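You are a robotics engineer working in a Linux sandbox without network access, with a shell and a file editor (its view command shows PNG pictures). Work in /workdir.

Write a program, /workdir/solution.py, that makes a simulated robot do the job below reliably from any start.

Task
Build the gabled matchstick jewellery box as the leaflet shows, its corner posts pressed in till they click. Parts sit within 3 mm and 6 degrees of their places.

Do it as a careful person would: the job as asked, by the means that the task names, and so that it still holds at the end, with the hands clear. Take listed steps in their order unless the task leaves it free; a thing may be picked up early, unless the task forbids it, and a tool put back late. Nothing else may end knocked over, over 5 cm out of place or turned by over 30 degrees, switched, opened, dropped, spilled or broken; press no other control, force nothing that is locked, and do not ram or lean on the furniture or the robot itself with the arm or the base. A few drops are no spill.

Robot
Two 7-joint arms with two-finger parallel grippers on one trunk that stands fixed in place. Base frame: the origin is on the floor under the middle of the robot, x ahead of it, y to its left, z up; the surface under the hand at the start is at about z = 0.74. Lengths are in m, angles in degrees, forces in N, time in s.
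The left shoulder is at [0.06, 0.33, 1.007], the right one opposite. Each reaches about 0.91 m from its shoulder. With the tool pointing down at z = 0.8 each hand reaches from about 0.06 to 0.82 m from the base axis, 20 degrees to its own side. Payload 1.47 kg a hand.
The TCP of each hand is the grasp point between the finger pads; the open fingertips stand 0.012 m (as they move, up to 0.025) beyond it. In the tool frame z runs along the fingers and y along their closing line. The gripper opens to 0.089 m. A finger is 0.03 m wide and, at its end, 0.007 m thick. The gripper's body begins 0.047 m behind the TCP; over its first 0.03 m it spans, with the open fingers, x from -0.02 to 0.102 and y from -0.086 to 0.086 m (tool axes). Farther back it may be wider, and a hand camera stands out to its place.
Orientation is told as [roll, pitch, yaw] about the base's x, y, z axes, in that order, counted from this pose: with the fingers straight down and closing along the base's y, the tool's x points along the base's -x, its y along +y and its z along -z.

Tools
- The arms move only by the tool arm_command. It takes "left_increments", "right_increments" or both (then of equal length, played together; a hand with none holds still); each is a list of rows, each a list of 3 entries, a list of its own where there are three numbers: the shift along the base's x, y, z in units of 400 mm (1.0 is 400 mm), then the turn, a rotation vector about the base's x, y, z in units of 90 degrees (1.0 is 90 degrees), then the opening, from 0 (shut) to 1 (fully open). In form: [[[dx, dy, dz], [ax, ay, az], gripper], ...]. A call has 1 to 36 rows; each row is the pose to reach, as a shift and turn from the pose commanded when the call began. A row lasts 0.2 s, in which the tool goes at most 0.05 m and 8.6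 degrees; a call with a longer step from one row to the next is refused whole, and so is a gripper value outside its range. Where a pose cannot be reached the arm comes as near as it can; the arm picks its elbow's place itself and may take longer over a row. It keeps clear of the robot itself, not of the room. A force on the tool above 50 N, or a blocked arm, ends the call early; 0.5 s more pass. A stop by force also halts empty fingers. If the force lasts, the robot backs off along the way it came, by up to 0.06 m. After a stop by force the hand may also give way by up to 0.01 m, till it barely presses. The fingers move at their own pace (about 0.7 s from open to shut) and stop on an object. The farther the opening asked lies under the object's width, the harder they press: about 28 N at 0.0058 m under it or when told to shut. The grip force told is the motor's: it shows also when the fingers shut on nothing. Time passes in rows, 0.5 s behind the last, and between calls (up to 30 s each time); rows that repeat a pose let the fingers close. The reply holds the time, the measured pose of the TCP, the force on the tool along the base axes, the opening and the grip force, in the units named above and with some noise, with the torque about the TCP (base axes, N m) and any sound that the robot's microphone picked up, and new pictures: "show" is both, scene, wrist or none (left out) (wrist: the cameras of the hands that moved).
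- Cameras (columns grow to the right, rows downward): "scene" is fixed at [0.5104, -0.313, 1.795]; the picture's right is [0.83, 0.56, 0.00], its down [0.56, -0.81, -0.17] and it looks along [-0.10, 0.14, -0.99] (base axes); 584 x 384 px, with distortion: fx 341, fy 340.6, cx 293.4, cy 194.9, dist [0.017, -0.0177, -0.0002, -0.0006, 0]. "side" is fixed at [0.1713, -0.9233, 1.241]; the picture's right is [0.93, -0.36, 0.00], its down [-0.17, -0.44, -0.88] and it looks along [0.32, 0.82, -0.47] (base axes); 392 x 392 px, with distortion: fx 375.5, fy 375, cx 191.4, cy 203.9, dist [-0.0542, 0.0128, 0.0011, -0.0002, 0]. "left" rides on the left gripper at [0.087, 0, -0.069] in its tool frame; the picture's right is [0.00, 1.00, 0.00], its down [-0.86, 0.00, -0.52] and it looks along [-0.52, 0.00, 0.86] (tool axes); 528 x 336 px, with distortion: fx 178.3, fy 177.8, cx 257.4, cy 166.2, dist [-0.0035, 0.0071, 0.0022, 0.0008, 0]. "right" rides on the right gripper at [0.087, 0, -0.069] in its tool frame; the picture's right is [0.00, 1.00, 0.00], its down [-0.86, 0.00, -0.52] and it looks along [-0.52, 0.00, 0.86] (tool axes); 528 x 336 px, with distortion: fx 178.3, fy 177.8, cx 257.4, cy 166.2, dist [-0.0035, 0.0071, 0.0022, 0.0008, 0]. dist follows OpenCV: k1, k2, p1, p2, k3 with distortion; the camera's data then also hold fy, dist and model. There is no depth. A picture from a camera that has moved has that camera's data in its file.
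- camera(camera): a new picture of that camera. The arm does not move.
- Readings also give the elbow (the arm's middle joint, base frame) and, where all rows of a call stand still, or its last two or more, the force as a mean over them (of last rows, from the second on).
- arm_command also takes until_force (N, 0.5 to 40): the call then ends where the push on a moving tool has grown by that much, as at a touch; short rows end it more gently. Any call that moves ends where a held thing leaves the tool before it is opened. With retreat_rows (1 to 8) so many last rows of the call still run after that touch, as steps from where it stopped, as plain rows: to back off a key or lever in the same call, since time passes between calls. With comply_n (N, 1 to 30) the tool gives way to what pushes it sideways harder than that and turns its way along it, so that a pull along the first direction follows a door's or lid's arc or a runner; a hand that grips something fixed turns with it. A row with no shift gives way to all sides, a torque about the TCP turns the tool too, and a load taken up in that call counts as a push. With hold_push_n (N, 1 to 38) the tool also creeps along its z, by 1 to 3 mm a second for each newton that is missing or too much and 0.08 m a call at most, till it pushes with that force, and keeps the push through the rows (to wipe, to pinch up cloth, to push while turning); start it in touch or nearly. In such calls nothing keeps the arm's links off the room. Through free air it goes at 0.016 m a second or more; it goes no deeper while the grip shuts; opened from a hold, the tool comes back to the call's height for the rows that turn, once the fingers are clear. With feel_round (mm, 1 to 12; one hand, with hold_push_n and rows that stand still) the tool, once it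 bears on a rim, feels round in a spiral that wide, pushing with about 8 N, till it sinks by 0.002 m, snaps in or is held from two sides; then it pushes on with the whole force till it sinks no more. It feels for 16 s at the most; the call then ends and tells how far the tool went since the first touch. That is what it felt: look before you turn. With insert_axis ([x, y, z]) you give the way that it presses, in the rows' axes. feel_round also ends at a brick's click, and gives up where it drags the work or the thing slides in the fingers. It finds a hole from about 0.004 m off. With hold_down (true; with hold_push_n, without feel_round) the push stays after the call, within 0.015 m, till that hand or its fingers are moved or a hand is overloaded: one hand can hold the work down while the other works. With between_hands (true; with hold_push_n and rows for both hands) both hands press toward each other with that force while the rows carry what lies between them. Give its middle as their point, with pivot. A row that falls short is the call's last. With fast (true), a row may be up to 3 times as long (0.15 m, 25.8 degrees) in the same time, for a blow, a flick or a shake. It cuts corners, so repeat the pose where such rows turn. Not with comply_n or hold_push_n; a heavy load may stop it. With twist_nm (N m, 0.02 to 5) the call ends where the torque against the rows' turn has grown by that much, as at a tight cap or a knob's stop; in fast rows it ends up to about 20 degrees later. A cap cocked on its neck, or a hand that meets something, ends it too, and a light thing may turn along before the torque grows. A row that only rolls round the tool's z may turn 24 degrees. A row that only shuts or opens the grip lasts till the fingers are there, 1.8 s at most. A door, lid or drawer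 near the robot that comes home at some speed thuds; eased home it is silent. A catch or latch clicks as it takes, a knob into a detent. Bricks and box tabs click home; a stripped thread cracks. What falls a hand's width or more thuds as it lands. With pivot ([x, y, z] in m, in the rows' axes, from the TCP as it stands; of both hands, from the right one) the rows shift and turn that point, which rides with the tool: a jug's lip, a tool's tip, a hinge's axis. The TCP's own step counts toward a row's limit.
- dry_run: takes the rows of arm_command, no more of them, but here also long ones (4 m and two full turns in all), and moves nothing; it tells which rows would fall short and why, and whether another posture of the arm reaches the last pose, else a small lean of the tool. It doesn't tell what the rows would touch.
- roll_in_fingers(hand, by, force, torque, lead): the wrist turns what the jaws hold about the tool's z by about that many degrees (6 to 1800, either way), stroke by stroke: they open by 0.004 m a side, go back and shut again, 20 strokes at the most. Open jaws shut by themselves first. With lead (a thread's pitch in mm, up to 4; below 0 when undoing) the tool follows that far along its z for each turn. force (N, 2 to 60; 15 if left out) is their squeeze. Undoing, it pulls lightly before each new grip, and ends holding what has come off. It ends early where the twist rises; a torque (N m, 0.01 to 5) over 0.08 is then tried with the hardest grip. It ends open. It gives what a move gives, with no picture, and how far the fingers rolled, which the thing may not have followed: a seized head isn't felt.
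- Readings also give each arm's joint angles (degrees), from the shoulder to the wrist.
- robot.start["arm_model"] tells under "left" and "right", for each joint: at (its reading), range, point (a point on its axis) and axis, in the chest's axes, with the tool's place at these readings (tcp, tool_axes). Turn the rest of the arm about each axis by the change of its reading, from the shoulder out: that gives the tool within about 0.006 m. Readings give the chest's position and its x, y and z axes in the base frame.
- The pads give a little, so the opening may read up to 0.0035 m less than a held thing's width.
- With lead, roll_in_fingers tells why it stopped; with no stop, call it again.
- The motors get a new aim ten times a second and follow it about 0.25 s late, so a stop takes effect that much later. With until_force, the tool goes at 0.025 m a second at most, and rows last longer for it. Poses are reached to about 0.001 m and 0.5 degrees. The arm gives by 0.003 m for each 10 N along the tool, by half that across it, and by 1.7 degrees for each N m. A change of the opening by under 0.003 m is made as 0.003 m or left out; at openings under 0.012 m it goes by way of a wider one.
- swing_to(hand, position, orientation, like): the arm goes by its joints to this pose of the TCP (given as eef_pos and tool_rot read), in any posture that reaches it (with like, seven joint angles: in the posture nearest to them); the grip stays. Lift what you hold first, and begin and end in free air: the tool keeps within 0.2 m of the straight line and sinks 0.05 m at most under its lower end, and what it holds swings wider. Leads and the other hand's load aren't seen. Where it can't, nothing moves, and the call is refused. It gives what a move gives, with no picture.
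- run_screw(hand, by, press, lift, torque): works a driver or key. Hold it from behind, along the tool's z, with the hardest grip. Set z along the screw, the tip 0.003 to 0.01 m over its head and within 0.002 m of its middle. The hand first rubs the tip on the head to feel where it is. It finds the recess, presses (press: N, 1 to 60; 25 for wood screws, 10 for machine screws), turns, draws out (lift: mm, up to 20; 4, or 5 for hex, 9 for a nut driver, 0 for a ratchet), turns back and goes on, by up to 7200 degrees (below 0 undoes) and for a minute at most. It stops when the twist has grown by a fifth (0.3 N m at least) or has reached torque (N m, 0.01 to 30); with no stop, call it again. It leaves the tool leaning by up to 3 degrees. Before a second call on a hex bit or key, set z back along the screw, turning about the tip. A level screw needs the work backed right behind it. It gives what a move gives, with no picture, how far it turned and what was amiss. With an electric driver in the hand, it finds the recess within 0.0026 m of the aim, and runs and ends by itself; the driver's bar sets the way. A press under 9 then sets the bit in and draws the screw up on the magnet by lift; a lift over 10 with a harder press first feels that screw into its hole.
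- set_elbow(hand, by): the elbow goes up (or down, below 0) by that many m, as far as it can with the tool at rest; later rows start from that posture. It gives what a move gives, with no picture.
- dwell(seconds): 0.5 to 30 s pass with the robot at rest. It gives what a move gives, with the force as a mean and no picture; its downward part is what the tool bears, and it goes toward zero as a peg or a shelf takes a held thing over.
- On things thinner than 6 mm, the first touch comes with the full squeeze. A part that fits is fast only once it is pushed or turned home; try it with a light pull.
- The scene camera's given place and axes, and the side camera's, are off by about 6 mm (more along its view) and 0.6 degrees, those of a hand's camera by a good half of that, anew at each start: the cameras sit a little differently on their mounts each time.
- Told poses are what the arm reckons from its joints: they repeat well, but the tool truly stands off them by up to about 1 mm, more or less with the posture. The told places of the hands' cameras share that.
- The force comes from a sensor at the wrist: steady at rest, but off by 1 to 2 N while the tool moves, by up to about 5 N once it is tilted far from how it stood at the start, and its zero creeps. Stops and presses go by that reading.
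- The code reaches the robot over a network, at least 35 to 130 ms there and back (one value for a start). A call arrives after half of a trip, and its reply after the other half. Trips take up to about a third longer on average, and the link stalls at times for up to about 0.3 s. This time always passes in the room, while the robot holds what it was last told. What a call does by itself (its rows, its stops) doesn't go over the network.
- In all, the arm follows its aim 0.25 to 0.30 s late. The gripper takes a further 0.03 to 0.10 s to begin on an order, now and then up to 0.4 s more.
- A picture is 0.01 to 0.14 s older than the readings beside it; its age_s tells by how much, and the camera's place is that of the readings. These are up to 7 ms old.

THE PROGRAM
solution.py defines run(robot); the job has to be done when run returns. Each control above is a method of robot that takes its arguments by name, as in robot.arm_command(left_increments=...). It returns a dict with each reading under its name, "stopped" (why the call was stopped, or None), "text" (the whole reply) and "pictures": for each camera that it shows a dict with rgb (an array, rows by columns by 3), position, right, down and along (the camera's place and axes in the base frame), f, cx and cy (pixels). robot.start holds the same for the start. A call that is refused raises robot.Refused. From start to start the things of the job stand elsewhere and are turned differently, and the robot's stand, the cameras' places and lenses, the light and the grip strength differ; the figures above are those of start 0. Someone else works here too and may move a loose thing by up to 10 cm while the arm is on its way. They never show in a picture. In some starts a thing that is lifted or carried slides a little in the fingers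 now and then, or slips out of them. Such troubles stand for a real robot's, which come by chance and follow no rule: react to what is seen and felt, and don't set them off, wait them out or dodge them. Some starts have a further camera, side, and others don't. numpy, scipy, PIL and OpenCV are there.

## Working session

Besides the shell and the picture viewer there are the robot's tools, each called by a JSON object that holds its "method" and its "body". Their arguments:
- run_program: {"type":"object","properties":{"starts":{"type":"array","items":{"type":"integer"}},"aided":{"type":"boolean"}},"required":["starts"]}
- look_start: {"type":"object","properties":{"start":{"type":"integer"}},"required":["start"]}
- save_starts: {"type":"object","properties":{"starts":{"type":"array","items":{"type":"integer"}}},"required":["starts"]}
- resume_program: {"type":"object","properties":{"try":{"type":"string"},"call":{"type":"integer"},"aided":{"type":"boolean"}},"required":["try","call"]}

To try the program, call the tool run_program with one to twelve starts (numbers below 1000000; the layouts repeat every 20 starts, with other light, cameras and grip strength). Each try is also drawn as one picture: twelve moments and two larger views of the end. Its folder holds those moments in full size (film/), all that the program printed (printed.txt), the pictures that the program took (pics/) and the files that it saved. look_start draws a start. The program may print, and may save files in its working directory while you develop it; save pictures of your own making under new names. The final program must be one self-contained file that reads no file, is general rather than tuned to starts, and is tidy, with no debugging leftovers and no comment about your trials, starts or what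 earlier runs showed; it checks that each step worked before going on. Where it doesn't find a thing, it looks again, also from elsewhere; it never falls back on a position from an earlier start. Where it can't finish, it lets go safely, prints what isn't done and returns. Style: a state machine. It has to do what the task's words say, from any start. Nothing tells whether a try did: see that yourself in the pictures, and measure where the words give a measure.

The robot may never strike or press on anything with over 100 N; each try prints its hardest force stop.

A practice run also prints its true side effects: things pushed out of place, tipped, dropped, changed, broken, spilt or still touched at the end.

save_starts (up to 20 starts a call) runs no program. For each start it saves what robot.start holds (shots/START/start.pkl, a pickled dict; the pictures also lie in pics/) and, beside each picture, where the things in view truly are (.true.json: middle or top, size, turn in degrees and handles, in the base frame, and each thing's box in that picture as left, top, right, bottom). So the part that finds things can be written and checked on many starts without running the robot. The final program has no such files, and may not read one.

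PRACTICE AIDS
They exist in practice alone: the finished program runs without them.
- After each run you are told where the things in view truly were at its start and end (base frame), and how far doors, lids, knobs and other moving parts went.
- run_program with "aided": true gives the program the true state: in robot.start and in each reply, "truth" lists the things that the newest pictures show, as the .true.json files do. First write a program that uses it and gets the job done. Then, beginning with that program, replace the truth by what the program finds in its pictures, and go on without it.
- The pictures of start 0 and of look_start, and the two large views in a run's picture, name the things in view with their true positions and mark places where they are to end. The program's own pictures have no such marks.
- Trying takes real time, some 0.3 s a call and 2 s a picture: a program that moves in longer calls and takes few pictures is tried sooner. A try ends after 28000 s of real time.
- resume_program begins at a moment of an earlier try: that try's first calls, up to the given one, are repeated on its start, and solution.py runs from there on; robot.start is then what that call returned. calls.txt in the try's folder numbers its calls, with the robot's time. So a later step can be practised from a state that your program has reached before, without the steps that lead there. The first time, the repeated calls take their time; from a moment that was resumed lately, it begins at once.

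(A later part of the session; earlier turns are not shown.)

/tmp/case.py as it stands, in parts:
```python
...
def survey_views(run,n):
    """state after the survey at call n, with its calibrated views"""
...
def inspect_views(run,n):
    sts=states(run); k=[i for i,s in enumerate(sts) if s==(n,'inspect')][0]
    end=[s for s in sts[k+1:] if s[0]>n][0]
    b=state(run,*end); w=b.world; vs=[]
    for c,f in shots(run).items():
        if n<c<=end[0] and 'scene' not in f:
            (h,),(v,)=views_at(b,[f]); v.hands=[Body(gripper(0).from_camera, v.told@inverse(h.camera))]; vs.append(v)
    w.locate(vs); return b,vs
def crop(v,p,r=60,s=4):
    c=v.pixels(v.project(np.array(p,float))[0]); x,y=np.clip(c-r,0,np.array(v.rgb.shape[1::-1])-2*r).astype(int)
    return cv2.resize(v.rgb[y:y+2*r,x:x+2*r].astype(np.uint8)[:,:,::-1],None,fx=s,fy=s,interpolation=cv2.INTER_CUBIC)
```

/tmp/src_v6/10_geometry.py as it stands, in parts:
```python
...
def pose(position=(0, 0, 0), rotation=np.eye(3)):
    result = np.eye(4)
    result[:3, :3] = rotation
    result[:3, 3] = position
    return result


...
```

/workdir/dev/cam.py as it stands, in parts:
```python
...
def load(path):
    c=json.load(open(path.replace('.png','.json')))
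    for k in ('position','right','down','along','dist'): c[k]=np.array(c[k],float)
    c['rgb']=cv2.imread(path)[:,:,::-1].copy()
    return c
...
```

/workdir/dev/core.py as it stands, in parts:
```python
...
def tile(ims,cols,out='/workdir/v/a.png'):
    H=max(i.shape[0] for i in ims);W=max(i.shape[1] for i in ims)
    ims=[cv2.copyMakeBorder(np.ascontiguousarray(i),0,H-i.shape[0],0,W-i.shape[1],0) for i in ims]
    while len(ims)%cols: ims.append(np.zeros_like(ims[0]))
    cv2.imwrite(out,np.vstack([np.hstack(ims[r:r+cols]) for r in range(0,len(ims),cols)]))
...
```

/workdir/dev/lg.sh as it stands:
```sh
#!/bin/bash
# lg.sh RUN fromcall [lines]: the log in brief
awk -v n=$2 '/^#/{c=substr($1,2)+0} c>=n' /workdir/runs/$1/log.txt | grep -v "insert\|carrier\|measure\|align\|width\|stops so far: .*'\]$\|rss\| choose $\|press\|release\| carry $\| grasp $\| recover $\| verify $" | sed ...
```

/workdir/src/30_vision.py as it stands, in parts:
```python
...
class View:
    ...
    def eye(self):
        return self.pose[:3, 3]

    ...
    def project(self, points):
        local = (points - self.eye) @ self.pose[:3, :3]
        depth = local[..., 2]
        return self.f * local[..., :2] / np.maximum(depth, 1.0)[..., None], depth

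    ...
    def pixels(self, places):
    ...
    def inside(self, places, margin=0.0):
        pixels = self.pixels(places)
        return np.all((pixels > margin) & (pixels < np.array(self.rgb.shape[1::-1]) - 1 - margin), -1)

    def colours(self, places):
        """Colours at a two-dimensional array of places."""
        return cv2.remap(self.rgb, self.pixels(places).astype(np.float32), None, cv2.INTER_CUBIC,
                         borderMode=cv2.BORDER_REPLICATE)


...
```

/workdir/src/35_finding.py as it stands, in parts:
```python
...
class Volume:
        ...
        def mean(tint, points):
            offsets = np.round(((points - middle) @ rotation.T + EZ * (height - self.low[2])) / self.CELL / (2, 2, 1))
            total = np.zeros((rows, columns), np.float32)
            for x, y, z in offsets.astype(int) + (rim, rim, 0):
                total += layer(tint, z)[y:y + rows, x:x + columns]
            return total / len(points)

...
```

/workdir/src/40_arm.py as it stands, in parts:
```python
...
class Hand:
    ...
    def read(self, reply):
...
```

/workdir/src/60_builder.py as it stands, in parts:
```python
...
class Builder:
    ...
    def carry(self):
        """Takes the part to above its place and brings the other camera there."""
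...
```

View /workdir/v/a.png

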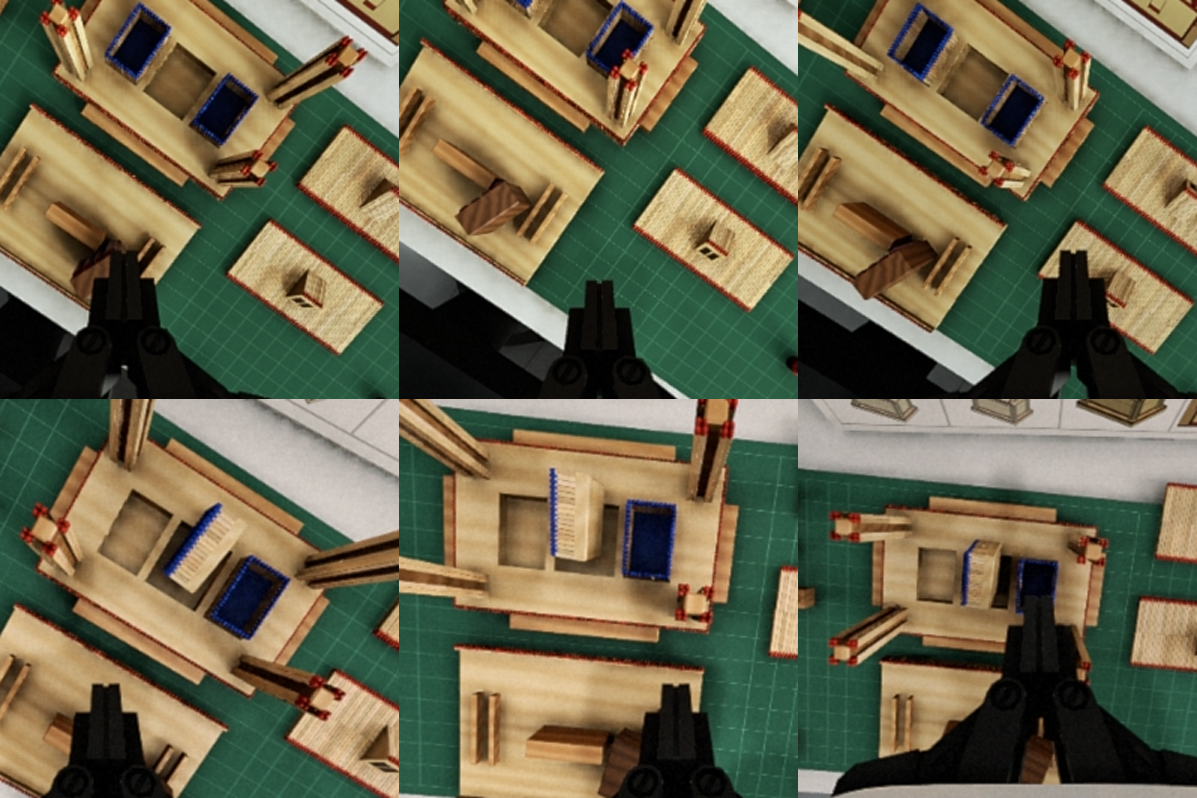

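```bash
cd /workdir && python3 - <<'E'
import json,glob
for s in (0,1,5,16):
    f=glob.glob(f'shots/{s}/**/*scene*.true.json',recursive=True)[0]
    d=json.load(open(f))
    d=d if isinstance(d,list) else d.get('things',d)
    for t in d:
        if s==0: print({k:v for k,v in t.items() if k!='box'})
        elif 'leaf' in json.dumps(t) or 'mat' in json.dumps(t): print(s,t)
E
cat src/30_vision.py | sed -n 1,175p
```

```text
{'name': 'ring cushion', 'centre': [0.393, -0.268, 0.763], 'size': [0.044, 0.05, 0.024], 'yaw': 94.0, 'tilt': 0, 'foot_top_z': [0.751, 0.774]}
{'name': 'earring dish', 'centre': [0.375, -0.364, 0.763], 'size': [0.034, 0.05, 0.024], 'yaw': -22.0, 'tilt': 0, 'foot_top_z': [0.751, 0.775]}
{'name': 'earring dish', 'centre': [0.34, -0.436, 0.763], 'size': [0.034, 0.05, 0.024], 'yaw': 144.0, 'tilt': 0, 'foot_top_z': [0.751, 0.775]}
{'name': 'long wall', 'centre': [0.627, 0.145, 0.788], 'size': [0.149, 0.005, 0.075], 'yaw': -90.0, 'tilt': 0, 'foot_top_z': [0.751, 0.826]}
{'name': 'long wall', 'centre': [0.58, 0.145, 0.788], 'size': [0.149, 0.005, 0.075], 'yaw': -90.0, 'tilt': 0, 'foot_top_z': [0.751, 0.826]}
{'name': 'end wall', 'centre': [0.533, 0.2, 0.788], 'size': [0.074, 0.005, 0.075], 'yaw': -90.0, 'tilt': 0, 'foot_top_z': [0.751, 0.826]}
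{'name': 'end wall', 'centre': [0.533, 0.09, 0.788], 'size': [0.074, 0.005, 0.075], 'yaw': -90.0, 'tilt': 0, 'foot_top_z': [0.751, 0.826]}
{'name': 'lid board', 'centre': [0.412, -0.125, 0.769], 'size': [0.196, 0.136, 0.037], 'yaw': -90.0, 'tilt': 0, 'foot_top_z': [0.751, 0.788]}
{'name': 'gable end', 'centre': [0.432, 0.15, 0.778], 'size': [0.127, 0.009, 0.054], 'yaw': -90.0, 'tilt': 0, 'foot_top_z': [0.751, 0.805]}
{'name': 'gable end', 'centre': [0.484, 0.15, 0.778], 'size': [0.127, 0.009, 0.054], 'yaw': 90.0, 'tilt': 0, 'foot_top_z': [0.751, 0.805]}
{'name': 'roof panel', 'centre': [0.487, -0.35, 0.762], 'size': [0.149, 0.073, 0.022], 'yaw': -90.0, 'tilt': 0, 'foot_top_z': [0.751, 0.773]}
{'name': 'roof panel', 'centre': [0.599, -0.35, 0.762], 'size': [0.149, 0.073, 0.022], 'yaw': 90.0, 'tilt': 0, 'foot_top_z': [0.751, 0.773]}
{'name': 'ridge', 'centre': [0.562, -0.493, 0.769], 'size': [0.148, 0.024, 0.035], 'yaw': 0.0, 'tilt': 0, 'foot_top_z': [0.751, 0.786]}
{'name': 'finial', 'centre': [0.327, -0.501, 0.752], 'size': [0.016, 0.016, 0.023], 'yaw': -144.0, 'tilt': 0, 'foot_top_z': [0.74, 0.763]}
{'name': 'finial', 'centre': [0.416, -0.445, 0.762], 'size': [0.016, 0.016, 0.023], 'yaw': -168.0, 'tilt': 0, 'foot_top_z': [0.751, 0.774]}
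{'name': 'corner post', 'centre': [0.373, 0.245, 0.794], 'size': [0.018, 0.018, 0.084], 'yaw': -90.0, 'tilt': 0, 'foot_top_z': [0.752, 0.836]}
# --------------------------------------------------------------------------
# Pictures: drawing the models, matching their edges, fitting poses.
# --------------------------------------------------------------------------

CONTRAST = np.array([[1.0, -1.0, 0.0], [0.3, 0.3, -0.6], [0.15, 0.15, 0.15]], np.float32)
PROFILE = np.arange(-11, 12) * 0.5
WINDOW = slice(4, 18)


class View:
    """A picture with its camera. Pixel places are those of an ideal pinhole, from the axis."""

    def __init__(self, picture, mount=np.eye(4)):
        axes = np.column_stack([picture[k] for k in ("right", "down", "along")])
        self.told = pose(np.array(picture["position"]) * 1000, Rotation.from_matrix(axes).as_matrix())
        self.pose = self.told @ mount
        self.rgb = np.asarray(picture["rgb"], np.float32)
        self.f = float(picture["f"])
        self.scale = np.array([self.f, picture.get("fy", self.f)])
        self.centre = np.array([picture["cx"], picture["cy"]], float)
        self.dist = np.array(picture.get("dist", np.zeros(5)), float)
        self.hands = []

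    @property
    def eye(self):
        return self.pose[:3, 3]

    def grid(self):
        return np.stack(np.meshgrid(*[np.arange(n) for n in self.rgb.shape[1::-1]]), -1) - self.centre

    def project(self, points):
        local = (points - self.eye) @ self.pose[:3, :3]
        depth = local[..., 2]
        return self.f * local[..., :2] / np.maximum(depth, 1.0)[..., None], depth

    def rays(self, places):
        return np.concatenate([places / self.f, np.ones_like(places[..., :1])], -1) @ self.pose[:3, :3].T

    def pixels(self, places):
        x, y = places[..., 0] / self.f, places[..., 1] / self.f
        k1, k2, p1, p2, k3 = self.dist
        r2 = np.minimum(x * x + y * y, 4.0)
        radial = 1 + r2 * (k1 + r2 * (k2 + r2 * k3))
        bent = np.stack([x * radial + 2 * p1 * x * y + p2 * (r2 + 2 * x * x),
                         y * radial + p1 * (r2 + 2 * y * y) + 2 * p2 * x * y], -1)
        return bent * self.scale + self.centre

    def inside(self, places, margin=0.0):
        pixels = self.pixels(places)
        return np.all((pixels > margin) & (pixels < np.array(self.rgb.shape[1::-1]) - 1 - margin), -1)

    def colours(self, places):
        """Colours at a two-dimensional array of places."""
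        return cv2.remap(self.rgb, self.pixels(places).astype(np.float32), None, cv2.INTER_CUBIC,
                         borderMode=cv2.BORDER_REPLICATE)


def draw(view, places, bodies):
    """What the models put at these places: colour, depth, index of the body and paint."""
    flat = places.reshape(-1, 2)
    rays = view.rays(flat)
    depth = np.full(len(flat), np.inf)
    owner = np.full(len(flat), -1)
    paint = np.full(len(flat), NOTHING)
    upward = np.zeros(len(flat))
    order = np.argsort(flat[:, 0])
    columns = flat[order, 0]
    for index, body in enumerate(bodies):
        rotation = body.pose[:3, :3]
        eye = (view.eye - body.pose[:3, 3]) @ rotation
        shape = body.shape
        spots, depths = view.project(carry(body.pose, shape.corners))
        lows, highs = np.minimum.reduceat(spots, shape.starts), np.maximum.reduceat(spots, shape.starts)
        cut = np.minimum.reduceat(depths, shape.starts) < 1
        lows[cut], highs[cut] = -np.inf, np.inf
        begins, ends = np.searchsorted(columns, lows[:, 0]), np.searchsorted(columns, highs[:, 0])
        for k in np.flatnonzero((ends > begins) & (np.maximum.reduceat(depths, shape.starts) > 1)):
            chosen = order[begins[k]:ends[k]]
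            rows = flat[chosen, 1]
            chosen = chosen[(rows >= lows[k, 1]) & (rows <= highs[k, 1])]
            if not len(chosen):
                continue
            solid = shape.solids[k]
            normals = solid.normals @ rotation.T
            slope = normals @ rays[chosen].T
            meet = (solid.offsets - solid.normals @ eye)[:, None] / np.where(slope == 0, 1e-12, slope)
            entries = np.where(slope < 0, meet, -np.inf)
            entry = entries.max(0)
            hit = (entry < np.where(slope < 0, np.inf, meet).min(0)) & (entry > 0) & (entry < depth[chosen])
            chosen = chosen[hit]
            depth[chosen], owner[chosen], paint[chosen] = entry[hit], index, solid.paint
            upward[chosen] = normals[entries[:, hit].argmax(0), 2]
    light = np.clip(upward, 0, 1)[:, None]
    points = view.eye + rays * np.minimum(depth, 2000)[:, None]
    shadow = sum(np.exp(-np.sum((points - carry(hand.pose, -10 * EZ)) ** 2, 1) / 42 ** 2) for hand in view.hands)
    sky = 1 - 0.85 * np.clip(shadow, 0, 1)[..., None]
    colour = (light * sky * LIT[paint] + (1 - light) * (0.6 + 0.4 * sky) * SHADED[paint]).astype(np.float32)
    size = places.shape[:-1]
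    return colour.reshape(size + (3,)), depth.reshape(size), owner.reshape(size), paint.reshape(size)


def edge_samples(view, body, spacing):
    """Points along the edges of a body that face the camera, about evenly spread in the picture."""
    shape = body.shape
    eye = carry(inverse(body.pose), view.eye)
    facing = shape.edge_normals @ eye > shape.edge_offsets
    usable = np.where(shape.edge_smooth, facing[:, 0] != facing[:, 1], facing.any(1))
    ends = carry(body.pose, shape.edge_ends)
    middles = carry(body.pose, shape.edge_ends.mean(1))
    lengths = np.linalg.norm(ends[:, 1] - ends[:, 0], axis=1)
    pitch = spacing * np.maximum(np.linalg.norm(middles - view.eye, axis=1), 60) / view.f
    counts = np.maximum(np.round(lengths / pitch), 1).astype(int) * usable
    edge = np.repeat(np.arange(len(counts)), counts)
    share = (np.arange(len(edge)) - np.repeat(np.cumsum(counts) - counts, counts) + 0.5) / counts[edge]
    along = ends[edge, 1] - ends[edge, 0]
    points = ends[edge, 0] + share[:, None] * along
    places, depth = view.project(points)
    tangent = view.project(points + unit(along) * 0.1)[0] - places
    keep = (depth > 15) & view.inside(places, 6) & (np.linalg.norm(tangent, axis=1) * depth / view.f > 0.025)
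    return edge[keep], share[keep], points[keep], places[keep], depth[keep], unit(tangent[keep])


def match_edges(view, body, bodies, reach, spacing):
    """Finds the body's edges in the picture, up to `reach` pixels from where they are expected."""
    edge, share, points, places, depth, tangent = edge_samples(view, body, spacing)
    keep = draw(view, places, bodies)[1] > depth - 0.7
    edge, share, points, places, depth, tangent = [a[keep] for a in (edge, share, points, places, depth, tangent)]
    if not len(edge):
        return None
    normal = tangent[:, ::-1] * (1, -1)
    colour, depths, owner, paint = draw(view, places[:, None] + (PROFILE[:, None] + 0.25) * normal[:, None], bodies)
    line = body.shape.edge_line[edge]
    colour[line, 10:12] += GRID_LINE
    lit = view.colours(places[:, None] + PROFILE[WINDOW, None] * normal[:, None]).mean((1, 2))
    colour *= np.clip(1.3 * lit / colour[:, WINDOW].mean((1, 2)), 0.2, 1)[:, None, None]
    expected = cv2.GaussianBlur(colour, (9, 1), 2.0, borderType=cv2.BORDER_REPLICATE) @ CONTRAST.T
    expected = np.diff(expected, axis=1)[:, WINDOW] * np.hanning(16)[1:-1, None] ** 0.5
    strength = np.linalg.norm(expected, axis=(1, 2))
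    own_step = np.linalg.norm((colour[:, 11] - colour[:, 10]) @ CONTRAST.T, axis=1)
    keep = np.where(line, (paint == GREEN).all(1), own_step > 12) & (owner[:, 10:12] == bodies.index(body)).any(1)
    keep &= ((paint != HAND) | (depths > depth[:, None] + 4))[:, WINDOW].all(1)
    edge, share, points, places, tangent, normal, expected, strength, line = [
        a[keep] for a in (edge, share, points, places, tangent, normal, expected, strength, line)]
    if not len(edge):
        return None
    half = int(reach * 2)
    across = (np.arange(-7 - half, 8 + half)[:, None] * 0.5 + 0.25) * normal[:, None]
    seen = np.mean([view.colours(places[:, None] + across + t * tangent[:, None]) for t in (-1.3, 0, 1.3)], 0)
    slopes = np.lib.stride_tricks.sliding_window_view(np.diff(seen @ CONTRAST.T, axis=1), 14, axis=1)
    response = np.einsum("nsck,nkc->ns", slopes, expected) / strength[:, None]
    energy = np.sqrt(np.einsum("nsck,k->ns", slopes ** 2, np.hanning(16)[1:-1]))
    likeness = response / np.hypot(energy, np.where(line, 0.5, 0.15 * strength + 1.0)[:, None])
    peak = (response[:, 1:-1] >= response[:, :-2]) & (response[:, 1:-1] > response[:, 2:])
    nearness = 1 - 0.15 * (np.arange(1 - half, half) / half) ** 2
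    merit = np.where(peak, likeness[:, 1:-1] * nearness, -1)
    rows, best = np.arange(len(edge)), merit.argmax(1) + 1
    before, top, after = [response[rows, best + k] for k in (-1, 0, 1)]
    shift = (best - half + 0.5 * (before - after) / np.minimum(before - 2 * top + after, -1e-6)) * 0.5
    weight = np.clip((merit.max(1) - 0.5) / 0.35, 0, 1)
    shift[weight == 0] = 0
    return dict(view=view, body=body, edge=edge, share=share, points=carry(inverse(body.pose), points),
                normal=normal, target=np.sum(places * normal, 1) + shift, weight=weight)


def misfit(match):
    """Distances in pixels between the model's edges and those found, and their slopes by a world shift."""
    view = match["view"]
    points = carry(match["body"].pose, match["points"])
    places, depth = view.project(points)
    along = np.sum(places * match["normal"], 1)
    slope = np.c_[view.f * match["normal"], -along] / depth[:, None] @ view.pose[:3, :3].T
    return along - match["target"], slope, points
```

```bash
cd /workdir && cat src/15_shape.py; sed -n 1,62p src/45_space.py
```

```text
class Shape:
    """A rigid thing made of convex solids, and of lines printed on it."""

    def __init__(self, solids, lines=(), spacing=4.0):
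        self.solids = solids
        self.spacing = spacing
        self.corners = np.vstack([s.corners for s in solids])
        self.starts = np.cumsum([0] + [len(s.corners) for s in solids[:-1]])
        lines = np.array(lines, float).reshape(-1, 2, 3)
        self.edge_ends = np.vstack([s.corners[s.edges] for s in solids] + [lines])
        self.edge_normals = np.vstack([s.normals[s.edge_faces] for s in solids] + [np.tile(EZ, (len(lines), 2, 1))])
        self.edge_offsets = np.einsum("efk,ek->ef", self.edge_normals, self.edge_ends[:, 0])
        self.edge_line = np.arange(len(self.edge_ends)) >= len(self.edge_ends) - len(lines)
        self.edge_smooth = (np.prod(self.edge_normals, 1).sum(1) > 0.8) & ~self.edge_line
        self.low, self.high = self.corners.min(0), self.corners.max(0)
        self.middle = (self.low + self.high) / 2

    def skin(self):
        return np.vstack([s.skin(7) for s in self.solids])

    def core(self):
        points = np.vstack([s.middle + 0.8 * (s.skin(5) - s.middle) for s in self.solids])
        return points[np.random.default_rng(0).permutation(len(points))[:300]]

    def holds(self, points, margin=0.0):
        """Which points lie in the thing or within the margin of it."""
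        within = np.abs(points - self.middle) < (self.high - self.low) / 2 + margin
        result = within[..., 0] & within[..., 1] & within[..., 2]
        near = points[result]
        result[result] = np.any([s.holds(near, margin) for s in self.solids], 0)
        return result


class Body:
    """A shape at a pose."""

    def __init__(self, shape, frame):
        self.shape, self.pose = shape, frame

    @property
    def middle(self):
        return carry(self.pose, self.shape.middle)

    @property
    def corners(self):
        return carry(self.pose, self.shape.corners)


# Paints, with their colours on faces that look up and on upright faces.
NOTHING, HAND, TABLE, GREEN, WOOD, BEECH, RED, BLUE, VELVET, WALNUT, DARK = range(11)
LIT = np.array([(160, 160, 162), (20, 20, 20), (215, 212, 208), (42, 100, 72), (225, 190, 135), (205, 150, 100),
                (160, 40, 30), (28, 55, 140), (125, 35, 45), (120, 78, 58), (45, 30, 15)], float)
SHADED = np.array([(160, 160, 162), (20, 20, 20), (150, 148, 145), (20, 55, 38), (125, 92, 50), (115, 70, 35),
                   (100, 22, 18), (15, 28, 85), (70, 15, 22), (48, 26, 14), (45, 30, 15)], float)
GRID_LINE = np.array([30, 45, 40], np.float32)


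# --------------------------------------------------------------------------
# Free space.
# --------------------------------------------------------------------------

class Relief:
    """Heights of the things on the table, on a grid of 1 mm."""

    ORIGIN, SIZE = np.array([100, -750]), np.array([1000, 1500])

    def __init__(self, bodies, ground=None):
        self.heights = ground.heights.copy() if ground else np.full(self.SIZE, TABLE_HEIGHT, np.float32)
        self.grown = {}
        for body in bodies:
            for solid in body.shape.solids:
                corners = carry(body.pose, solid.corners)[:, :2] - self.ORIGIN
                first, last = np.clip([corners.min(0), corners.max(0) + 2], 0, self.SIZE).astype(int)
                patch = self.heights[first[0]:last[0], first[1]:last[1]]
                xs, ys = [self.ORIGIN[k] + np.arange(first[k], last[k]) for k in (0, 1)]
                patch[:] = np.maximum(patch, solid.tops(body.pose, xs, ys))

    def heaped(self, rise, least=TABLE_HEIGHT):
        """This relief raised, and filled up to a level."""
        result = Relief([], self)
        np.maximum(self.heights + rise, least, out=result.heights)
        return result

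    def levels(self, centre, reach):
        """The heights round a spot that offer the most room to lie on."""
        first, last = np.clip([centre[:2] - reach - self.ORIGIN, centre[:2] + reach - self.ORIGIN], 0, self.SIZE).astype(int)
        heights = self.heights[first[0]:last[0], first[1]:last[1]].ravel()
        levels = [TABLE_HEIGHT, BOARD_HEIGHT]
        for _ in range(4):
            heights = heights[np.abs(heights[:, None] - levels).min(1) > 3.5]
            if len(heights) > 800:
                levels.append(float(np.bincount(np.round(heights).astype(int)).argmax()))
        return levels

    def cells(self, points):
        index = np.clip((points[..., :2] - self.ORIGIN + 0.5).astype(np.int32), 0, self.SIZE - 1)
        return index[..., 0], index[..., 1]

    @staticmethod
    def room(free):
        """For each cell, how far it is to one that is not free."""
        return cv2.distanceTransform(free.astype(np.uint8), cv2.DIST_L2, 5)

    def flat_room(self):
        """For each cell of the bare mat or table, how far it is to a step."""
        return sum(self.room(np.abs(self.heights - level) < 0.5) for level in (TABLE_HEIGHT, BOARD_HEIGHT))

    def widened(self, margin):
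        if margin not in self.grown:
            form = cv2.MORPH_ELLIPSE if margin < 10 else cv2.MORPH_RECT
            self.grown[margin] = cv2.dilate(self.heights, cv2.getStructuringElement(form, (2 * margin + 1,) * 2))
        return self.grown[margin]

    def headroom(self, points, margin):
        """How far each point is above everything that lies within the margin beside it."""
        return points[..., 2] - self.widened(margin)[self.cells(points)]
```

```bash
cd /workdir && cat > /tmp/a.py <<'E'
exec(open('/tmp/case.py').read())
b,vs=survey_views('030_start63',454)
w=b.world; print(w.board.pose[:3,3])
ims=[]
for k,v in enumerate(vs):
    print(k,np.round(v.eye))
for k in (3,9):
    v=vs[k]; im=cv2.resize(v.rgb.astype(np.uint8)[:,:,::-1],None,fx=1.2,fy=1.2)
    for x in (190,220,250):
        P=carry(w.board.pose,np.array([[x,y,-11] for y in range(-300,301,20)],float))
        pl,d=v.project(P)
        for p in v.pixels(pl)[d>0]: cv2.circle(im,tuple((p*1.2).astype(int)),1,(255,0,255),-1)
    ims.append(im)
ims.append(cv2.resize(cv2.imread('start0/pics/000_side.png'),None,fx=1,fy=1))
ims.append(cv2.imread('start0/pics/000_scene.png'))
tile(ims,2)
E
python3 /tmp/a.py
```

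```text
[497.33  23.71 751.08]
0 [ 356.  392. 1029.]
1 [ 579.  393. 1029.]
2 [ 606.  222. 1029.]
3 [ 585.   64. 1028.]
4 [ 386.   61. 1028.]
5 [ 378.  231. 1029.]
6 [ 361. -349. 1029.]
7 [ 576. -352. 1028.]
8 [ 611. -181. 1028.]
9 [ 592.  -17. 1028.]
10 [ 389.  -19. 1027.]
11 [ 375. -190. 1027.]
```

View /workdir/v/a.png

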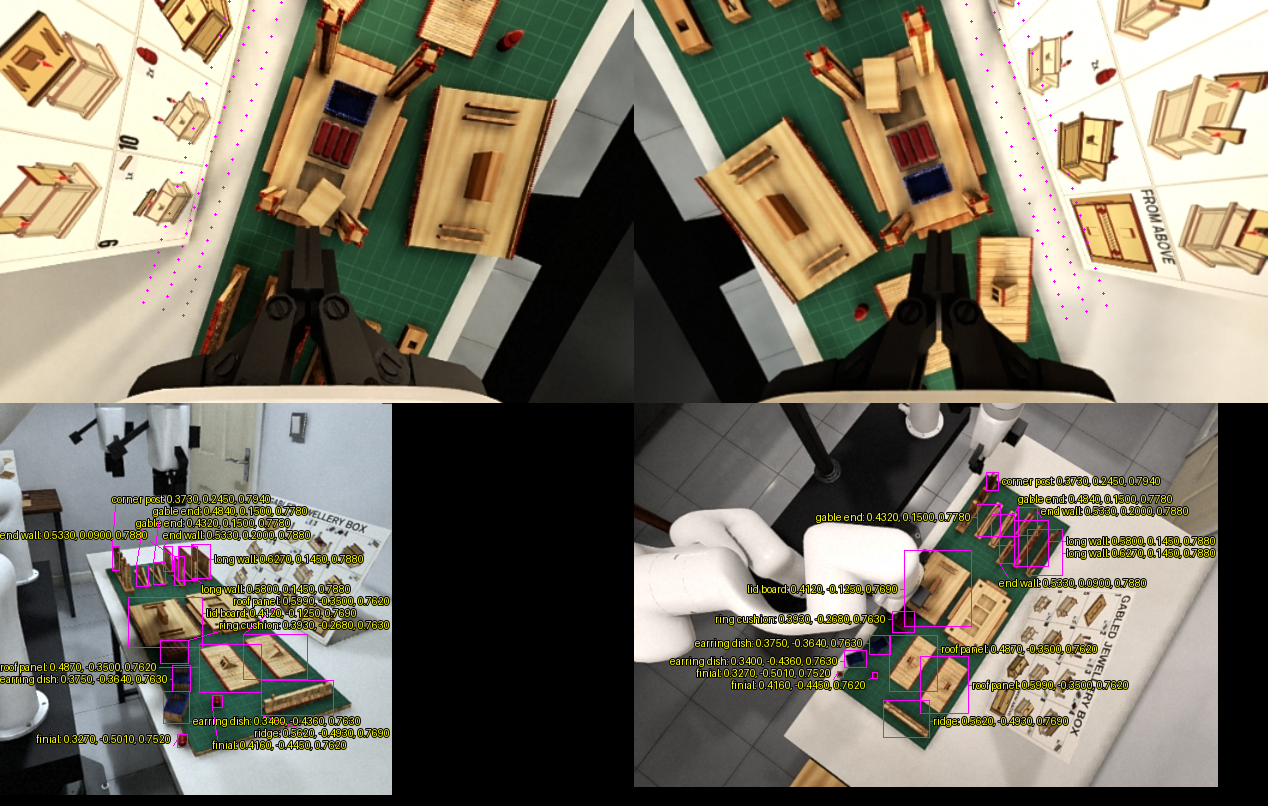

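```bash
cd /workdir && cat > /tmp/a.py <<'E'
exec(open('/tmp/case.py').read())
ims=[]
for run,n in (('030_start63',454),('030_start65',482),('030_start78',1209)):
    b,vs=survey_views(run,n)
    w=b.world
    best=[]
    for x0 in np.arange(205,240,2.):
      for slope in np.arange(35,70,2.):
        s,y=np.meshgrid(np.arange(20,170,1.5),np.arange(-150,150,1.5))
        P=carry(w.board.pose,np.dstack([x0+s*np.cos(np.radians(slope)),y,-11+s*np.sin(np.radians(slope))]))
        g=[];m=[]
        for v in vs:
            if v.eye[0]-w.board.pose[0,3]<40: continue
            pl,d=v.project(P); c=v.colours(pl).mean(-1); c=c-cv2.GaussianBlur(c,(0,0),6); g.append(c); m.append(v.inside(pl)&(d>0))
        g=np.array(g);m=np.array(m); cnt=m.sum(0); mean=(g*m).sum(0)/np.maximum(cnt,1)
        ok=cnt>1
        best.append((((g-mean)**2*m).sum(0)[ok].sum()/((g**2*m).sum(0)[ok].sum()),x0,slope))
    best.sort(); print(run,best[:3]); _,x0,slope=best[0]
    s,y=np.meshgrid(np.arange(-20,340,1.),np.arange(-300,300,1.),indexing='ij')
    P=carry(w.board.pose,np.dstack([x0+s*np.cos(np.radians(slope)),y,-11+s*np.sin(np.radians(slope))]))
    for v in (vs[3],vs[-3]): ims.append(np.clip(v.colours(v.project(P)[0]),0,255).astype(np.uint8)[::-1,::-1,::-1])
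tile(ims,2)
E
python3 /tmp/a.py
```

```text
030_start63 [(np.float64(0.22708786527780628), np.float64(223.0), np.float64(65.0)), (np.float64(0.23072878483557102), np.float64(221.0), np.float64(63.0)), (np.float64(0.24053279586936907), np.float64(219.0), np.float64(61.0))]
030_start65 [(np.float64(0.1899308469891578), np.float64(205.0), np.float64(65.0)), (np.float64(0.21800844741335135), np.float64(205.0), np.float64(67.0)), (np.float64(0.22125035205432803), np.float64(207.0), np.float64(67.0))]
030_start78 [(np.float64(0.38253345229367663), np.float64(205.0), np.float64(47.0)), (np.float64(0.383762207493212), np.float64(205.0), np.float64(49.0)), (np.float64(0.3862037263522973), np.float64(207.0), np.float64(49.0))]
```

View /workdir/v/a.png

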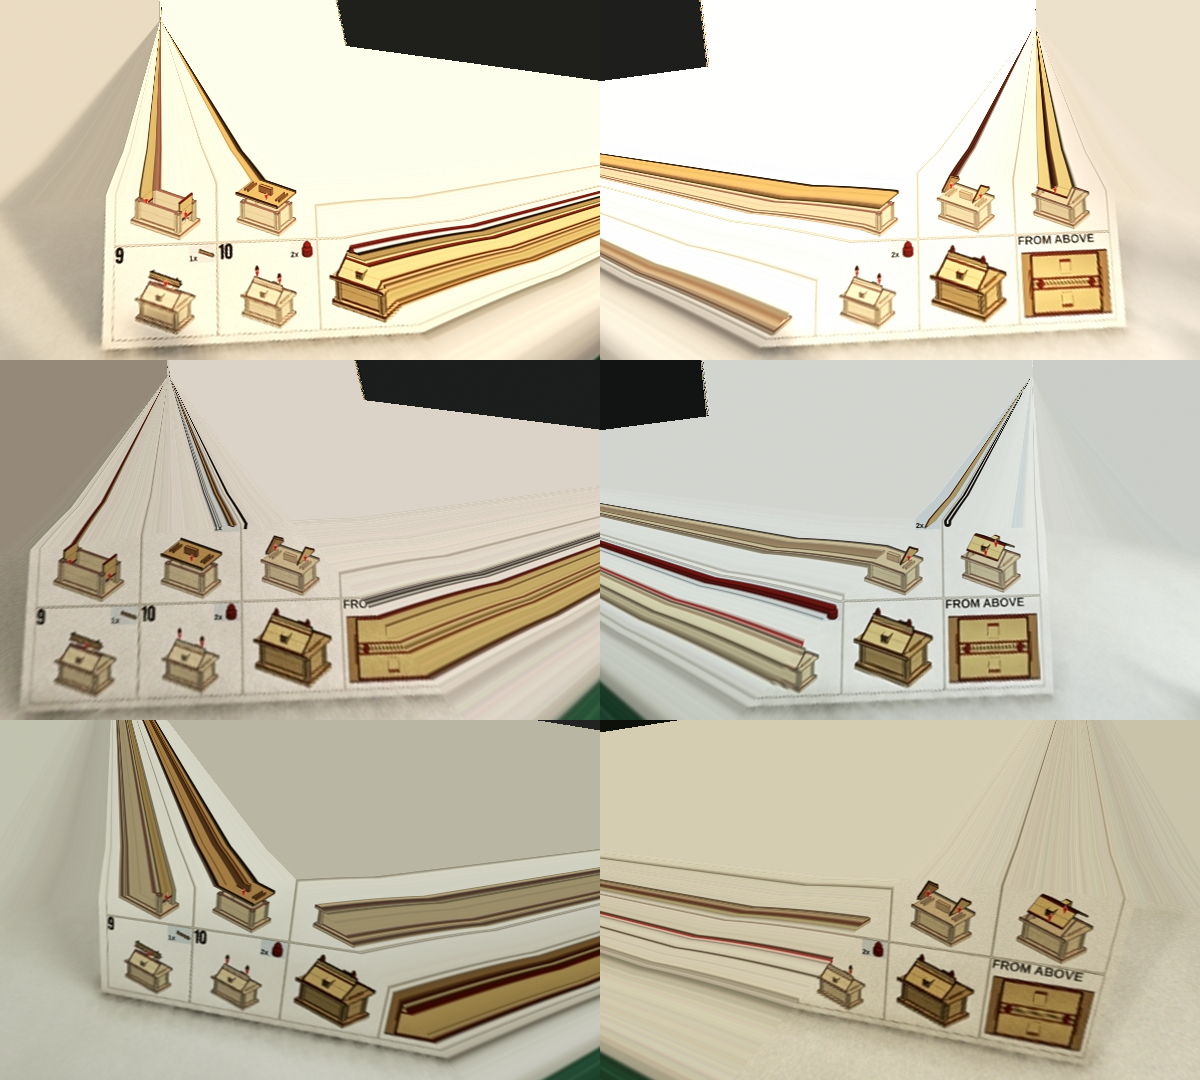

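```bash
cd /workdir && python3 - <<'E'
import glob,re
rows=[]
for f in sorted(glob.glob('runs/0[23][0-9]_start*/log.txt')):
    if int(f[5:8])<24: continue
    L=open(f).read().split('\n')
    for i,l in enumerate(L):
        m=re.match(r'\s+pick (.*?) share (\S+) col (\S+).*?(true-seen (\[.*?\]))?( tilt \d+)? \d+_pick',l)
        if m and float(m[2])+0.5*float(m[3])<=0.65 and 'grasp' in L[i+1]:
            nxt=' '.join(L[i+2:i+6]); ok='HITCH' not in nxt
            rows.append((m[1],float(m[2]),float(m[3]),m[5],ok,f[5:-8]))
for r in sorted(rows,key=lambda r:r[1]+r[2]): print(r)
E
```

```text
('cushion', 0.05, -0.06, None, False, '030_start65')
('dish', 0.0, 0.02, None, False, '030_start77')
('cushion', 0.01, 0.06, None, False, '030_start65')
('dish', 0.01, 0.17, None, False, '030_start77')
('cushion', 0.02, 0.19, None, False, '030_start65')
('dish', 0.04, 0.34, None, False, '030_start77')
('end wall', 0.47, 0.18, None, False, '027_start53')
('long wall', 0.5, 0.21, '[ -0.9  -1.2 -15.2]', True, '027_start42')
('cushion', 0.0, 0.71, None, False, '030_start65')
('cushion', 0.09, 0.65, None, False, '030_start65')
('end wall', 0.49, 0.27, None, False, '027_start53')
('cushion', 0.01, 0.75, None, False, '030_start65')
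('cushion', 0.12, 0.65, None, False, '030_start65')
('long wall', 0.37, 0.43, '[  3.4  -0.2 -10.4]', False, '024_start38')
('gable', 0.28, 0.58, '[-3.2 -1.1  0.3]', True, '027_start58')
('cushion', 0.0, 0.87, None, False, '030_start65')
('cushion', 0.2, 0.67, None, False, '030_start65')
('cushion', 0.19, 0.7, None, False, '030_start65')
('dish', 0.12, 0.8, None, False, '030_start77')
('cushion', 0.16, 0.78, None, True, '030_start65')
('dish', 0.17, 0.8, None, False, '030_start77')
('cushion', 0.23, 0.75, None, False, '030_start65')
('cushion', 0.13, 0.88, None, False, '030_start65')
('dish', 0.17, 0.84, None, False, '030_start77')
('cushion', 0.2, 0.9, None, False, '030_start65')
```

```bash
cd /workdir && W=190 dev/lg.sh 030_start71 0 400 | awk '/INJECT drop of post/{f=1} f' | head -24;  W=190 dev/lg.sh 030_start60 0 900 | awk '/INJECT drop of ridge/{f=1} f' | head -40
```

```text
 INJECT drop of post at [627. -79. 838.] moving [ 11. -22. -0.]
 HITCH the post has left the fingers
#71 306s inspect 
#82 349s survey 
#129 494s approach post right cost 0.2 lean 0/0 w 18 open 34/34 at [423. 191. 794.] to [ 662. -154. 767.]
 pick post share 0.87 col 0.42 off [-0.03 -0.49 0. ] [ 0. 0. -0.06] 002_pick.jpg
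 #161 arm_command ['the right tool went since the first touch: [0.0013, 0.0018, -0.0017]']
 #173 arm_command ['heard: snap']
 verify post share 0.75 col 0.00 off [ 0.26 0.37 -0.11] [0.28 0.15 1.34] 005_verify.jpg
#177 734s approach post right cost 0.2 lean 0/0 w 18 open 34/34 at [423. 244. 794.] to [662. 6. 767.]
 pick post share 0.86 col 0.38 off [-0.03 -0.49 0. ] [ 0. 0. -0.13] 006_pick.jpg
 #225 arm_command ['heard: snap']
 verify post share 0.83 col 0.00 off [ 0.19 0.01 -0.04] [ 0.46 0.27 -0.45] 009_verify.jpg
#229 862s approach post left cost 0.5 lean 10/10 w 18 open 34/34 at [423. 296. 794.] to [ 578. -154. 767.]
 pick post share 0.64 col 0.63 off [-0.23 0.15 0. ] [-0. -0. -0.18] true-seen [ 0.6 -0.9 0. ] tilt 0 010_pick.jpg
 #257 SWINGDEV right [ 27. 2. 1. 157. -117. 74. -123.] [ 10. 2. 18. 157. -117. 74. -123.]
 #285 arm_command ['heard: snap']
 verify post share 0.61 col 0.00 off [-0.19 0.6 0.02] [-0.04 1.52 -0.13] true-seen [-0.7 -0.7 0.5] tilt 0 013_verify.jpg
#289 1005s survey 
#347 1140s inspect 
#359 1197s survey 
#407 1346s survey 
#455 1492s survey 
#504 1621s inspect 
 INJECT drop of ridge at [ 576. -137. 986.] moving [-5. 12. 6.]
 #1378 arm_command ['heard: thud']
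 HITCH the ridge has left the fingers
#1383 4102s inspect 
#1395 4143s approach ridge right cost 8.9 lean 21/67 w 3 open 19/21 at [ 683. -153. 748.] to [ 570. -126. 887.] RELAY
#1396 4163s approach ridge right cost 8.9 lean 21/67 w 3 open 19/21 at [ 683. -153. 748.] to [ 570. -126. 887.] RELAY
#1396 4170s drag 
#1396 4170s shove 
#1396 4177s inspect 
#1412 4232s drag 
#1412 4232s shove 
#1412 4240s inspect 
#1428 4301s drag 
#1428 4301s shove 
#1428 4309s inspect 
#1444 4370s drag 
#1444 4370s shove 
#1444 4378s inspect 
#1460 4442s drag 
#1460 4442s shove 
#1460 4452s inspect 
#1476 4519s drag 
#1476 4519s shove 
#1476 4526s inspect 
#1492 4588s drag 
#1492 4588s shove 
#1492 4596s inspect 
#1509 4660s drag 
#1509 4660s shove 
#1509 4671s inspect 
#1525 4727s drag 
#1525 4727s shove 
#1525 4733s inspect 
#1541 4783s drag 
#1541 4783s shove 
#1541 4794s inspect 
#1557 4847s drag 
#1557 4847s shove 
#1557 4854s inspect 
#1573 4914s drag 
```

```bash
cd /workdir && cat src/48_shove.py; cat > /tmp/a.py <<'E'
exec(open('/tmp/case.py').read())
ims=[]
for run,n,p in (('030_start71',71,(640,-100,770)),('030_start60',1383,(683,-153,748))):
    b,vs=inspect_views(run,n)
    print(run,len(vs),[ (np.round(v.eye)) for v in vs])
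    ims+=[crop(v,p,100,2) for v in vs]
    while len(ims)%3: ims.append(ims[-1]*0)
tile(ims,3)
E
python3 /tmp/a.py
```

```text
# --------------------------------------------------------------------------
# Moving a part that cannot be gripped where it lies.
# --------------------------------------------------------------------------

PUSHERS = [turn(lean) @ pointing(yaw) for lean in (EY * 0, EY * -20, EX * 20, EX * -20, EY * 20, EY * -40)
           for yaw in (90, 270, 0, 180)]
LONGEST_DRAG = 32


def comfort(hands, relief, points):
    """How free, and how easy to reach, a part lies whose points are at each of these places."""
    flat, open_air = relief.flat_room(), relief.room(relief.heights < BOARD_HEIGHT + 35)
    cells = relief.cells(points)
    reach = np.min([np.linalg.norm((points.mean(1) - hand.chain.shoulder)[:, :2], axis=1) for hand in hands], 0)
    return (2 * np.minimum(flat[cells] / 20, 1).mean(1) + np.minimum(open_air[cells].min(1) / 80, 1)
            - np.maximum(reach - 560, 0) / 80)


def sliding_way(hands, part, relief, board, tried):
    """Small level moves, each from where the part lies, that take it round the things to a better place."""
    def sunk(ground, margin):
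        """For each turn and shift, how many points of the underside would lie in something."""
        heights = np.pad(ground.widened(margin), 600, constant_values=np.inf)
        counts = np.zeros(states.shape[:-1], np.int16)
        for count, spin in zip(counts, states[:, 0, 0, 0]):
            points = underside @ turn(EZ * spin).T + part.middle
            for x, y, z in zip(*np.add(ground.cells(points), 600 + states[0, 0, 0, 1:, None].astype(int)), points[:, 2]):
                count += heights[x::4, y::4][:count.shape[0], :count.shape[1]] > z + 2.5
        return counts

    def moves(chosen):
        spins = Rotation.from_euler("z", chosen[:, :1], degrees=True).as_matrix()
        return np.array([pose(part.middle + (x, y, 0) - spin @ part.middle, spin) for (_, x, y), spin in zip(chosen, spins)])

    skin = carry(part.pose, part.kind.skin)
    skin = skin[np.argsort(skin[:, 2])]
    underside = skin[np.unique(skin[:, :2] // 6, axis=0, return_index=True)[1]] - part.middle
    states = np.moveaxis(np.mgrid[-90:91:7.5, -360:101:4, -440:441:4], 0, -1)
    here = ~states.any(-1)
    relief = Relief([Body(OFF_TABLE, board.pose)], relief)
    wary = Relief([Body(LEAFLET_SPACE, board.pose)], relief)
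    caught = sunk(relief, 0)
    free = caught <= caught[here] + 1
    toil = 1 + 3 * caught + 0.15 * sunk(wary, 4)
    for way in tried:
        toil += 30 * (np.linalg.norm(states[..., 1:] - 20 * way[:2], axis=-1) < 16)
    index = np.where(free, np.cumsum(free).reshape(free.shape) - 1, -1)
    links = [(sheets[:-1].ravel(), sheets[1:].ravel(), np.full(sheets[1:].size, weight))
             for sheets, weight in ((index, 6), (index.swapaxes(0, 1), 1), (index.swapaxes(0, 2), 1))]
    links = np.hstack(links)
    one, two, weight = links[:, (links[:2] >= 0).all(0)]
    states, toil = states[free], toil[free]
    graph = sparse.csr_matrix((weight * (toil[one] + toil[two]), (one, two)), shape=(len(states),) * 2)
    costs, before = sparse.csgraph.dijkstra(graph, False, index[here][0], True)
    goals = np.flatnonzero(np.isfinite(costs) & ~(states % (15, 12, 12)).any(1) & (np.linalg.norm(states, axis=1) > 20))
    if not len(goals):
        return None
    points = carry_all(moves(states[goals]), carry(part.pose, part.kind.core[:80]))
    path = [goals[np.argmax(comfort(hands, wary, points) - np.sqrt(costs[goals]) / 30)]]
    while before[path[0]] >= 0:
        path.insert(0, before[path[0]])
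    return moves(np.vstack([np.zeros(3), ndimage.uniform_filter1d(states[path], 3, 0, mode="nearest")[1:]]))


def drags(hands, part, relief, board, tried):
    """Ways to slide a broad part by two fingertips on its face: hand, tool poses on the way, joints, opening."""
    size = part.kind.high - part.kind.low
    thin, across, along = np.argsort(size)
    normal = part.pose[:3, thin] * np.sign(part.pose[2, thin])
    moves = sliding_way(hands, part, relief, board, tried) if normal[2] > 0.88 and size[across] > 50 else None
    if moves is None:
        return []
    alone, options = Relief([part]), []
    lines = [(along, opening, share) for opening in (80, 50) for share in (0, 0.25, -0.25)]
    lines += [(across, opening, share) for opening in (50, 20) for share in (0, 0.25, -0.25, 0.38, -0.38)]
    for (axis, opening, share), flip, lean in itertools.product(lines, (1, -1), (0, 20, -20, 40, -40)):
        shape, closing = gripper(opening), part.pose[:3, axis] * flip
        axes = np.column_stack([np.cross(normal, closing), closing, -normal]) @ turn(EY * lean)
        tips = shape.tips @ axes.T
        tips = tips[tips @ normal < (tips @ normal).min() + 1]
        tool = pose(part.middle + part.pose[:3, along] * share * size[along] - tips.mean(0), axes)
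        tool = raised(tool, -alone.under(tool[None], np.vstack([shape.fingers, shape.tips]), 0)[0])
        if part.kind.holds(carry(inverse(part.pose), tool[:3, 3] + tips - 2 * normal)).mean() < 0.7:
            continue
        tools = moves[:LONGEST_DRAG] @ tool
        clear = (relief.under(tools, shape.fingers[::2], 2) > 0) & (relief.under(tools, shape.bulk, 6) > 10)
        for hand in hands if clear[:4].all() else ():
            first, reached = hand.chain.solve(tool)
            joints, good = hand.chain.solve(np.r_[[raised(tool, 50)], tools], first, 12)
            good &= reached & (hand.chain.room(joints) > 5) & (relief.under_arm(hand.chain, joints) > 0)
            count = np.argmin(np.r_[good & np.r_[True, clear], False]) - 1
            if count > 3:
                merit = count / len(tools) + opening / 500 - abs(lean) / 200 - abs(share) / 3
                options.append((merit, hand, tools[:count], first[0], opening))
    return [option[1:] for option in sorted(options, key=lambda option: -option[0])]


def freer_places(hands, part, relief, board):
    """Straight level shifts along which the part runs free and stays on the table; those that end best come first."""
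    core = carry(part.pose, part.kind.core)
    relief = Relief([Body(OFF_TABLE, board.pose)], relief)
    shifts = np.array([np.outer(range(0, 230, 15), turn(EZ * heading) @ EX) for heading in range(0, 360, 15)])
    sunk = np.mean(relief.headroom(core + shifts[:, :, None], 0) < -2.5, -1)
    shifts = shifts[:, 1:][np.logical_and.accumulate(sunk[:, 1:] <= sunk[:, :1] + 0.02, 1)]
    return shifts[np.argsort(np.linalg.norm(shifts, axis=1) / 400 - comfort(hands, relief, core + shifts[:, None]))]


def shoves(hands, part, relief, board, tried):
    """Ways to push the part to a freer place with shut fingers: hand, tool poses at both ends, joints, shift."""
    shut, skin, with_part = gripper(0), carry(part.pose, part.kind.skin), Relief([part], relief)
    shifts = freer_places(hands, part, relief, board)
    for shift in [shift for shift in shifts if all(unit(shift) @ way < 0.9 for way in tried)][:60]:
        way = unit(shift)
        heading = np.column_stack([way, np.cross(EZ, way), EZ])
        ahead, aside, _ = ((skin - part.middle) @ heading).T
        rear = ahead[np.abs(aside) < 10].min(initial=0)
        flank = skin[(np.abs(aside) < 10) & (ahead < rear + 8), 2].max(initial=0)
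        for pusher, back in itertools.product(PUSHERS, (13, 23)):
            axes = heading @ pusher
            tips = shut.tips @ axes.T
            start = part.middle + way * (rear - back) - axes[:, 2] * shut.tip
            path = np.array([pose(start + way * s, axes) for s in np.linspace(0, back - 8 + way @ shift, 25)])
            path[:, 2, 3] += max(1.5 - relief.under(path, shut.fingers, 2).min(), 4 - relief.under(path, shut.bulk, 6).min())
            if (path[0, 2, 3] + tips[:, 2].min() > flank - 2.5
                    or with_part.under(path[:1], np.vstack([shut.fingers, shut.bulk]), 1)[0] < 0.5):
                continue
            for hand in sorted(hands, key=lambda h: np.linalg.norm(start - h.chain.shoulder)):
                first, reached = hand.chain.solve(path[0])
                joints, good = hand.chain.solve(np.r_[path[::6], [raised(path[0], 60), raised(path[-1], 60)]], first)
                if (reached[0] and good.all() and hand.chain.room(joints).min() > 5
                        and relief.under_arm(hand.chain, joints).min() > 0):
                    yield hand, path[0], path[-1], first[0], shift
030_start71 3 [array([616., -37., 989.]), array([ 567., -130.,  989.]), array([ 667., -166.,  989.])]
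030_start60 3 [array([ 545.,  -67., 1068.]), array([ 497., -161., 1068.]), array([ 597., -197., 1108.])]
```

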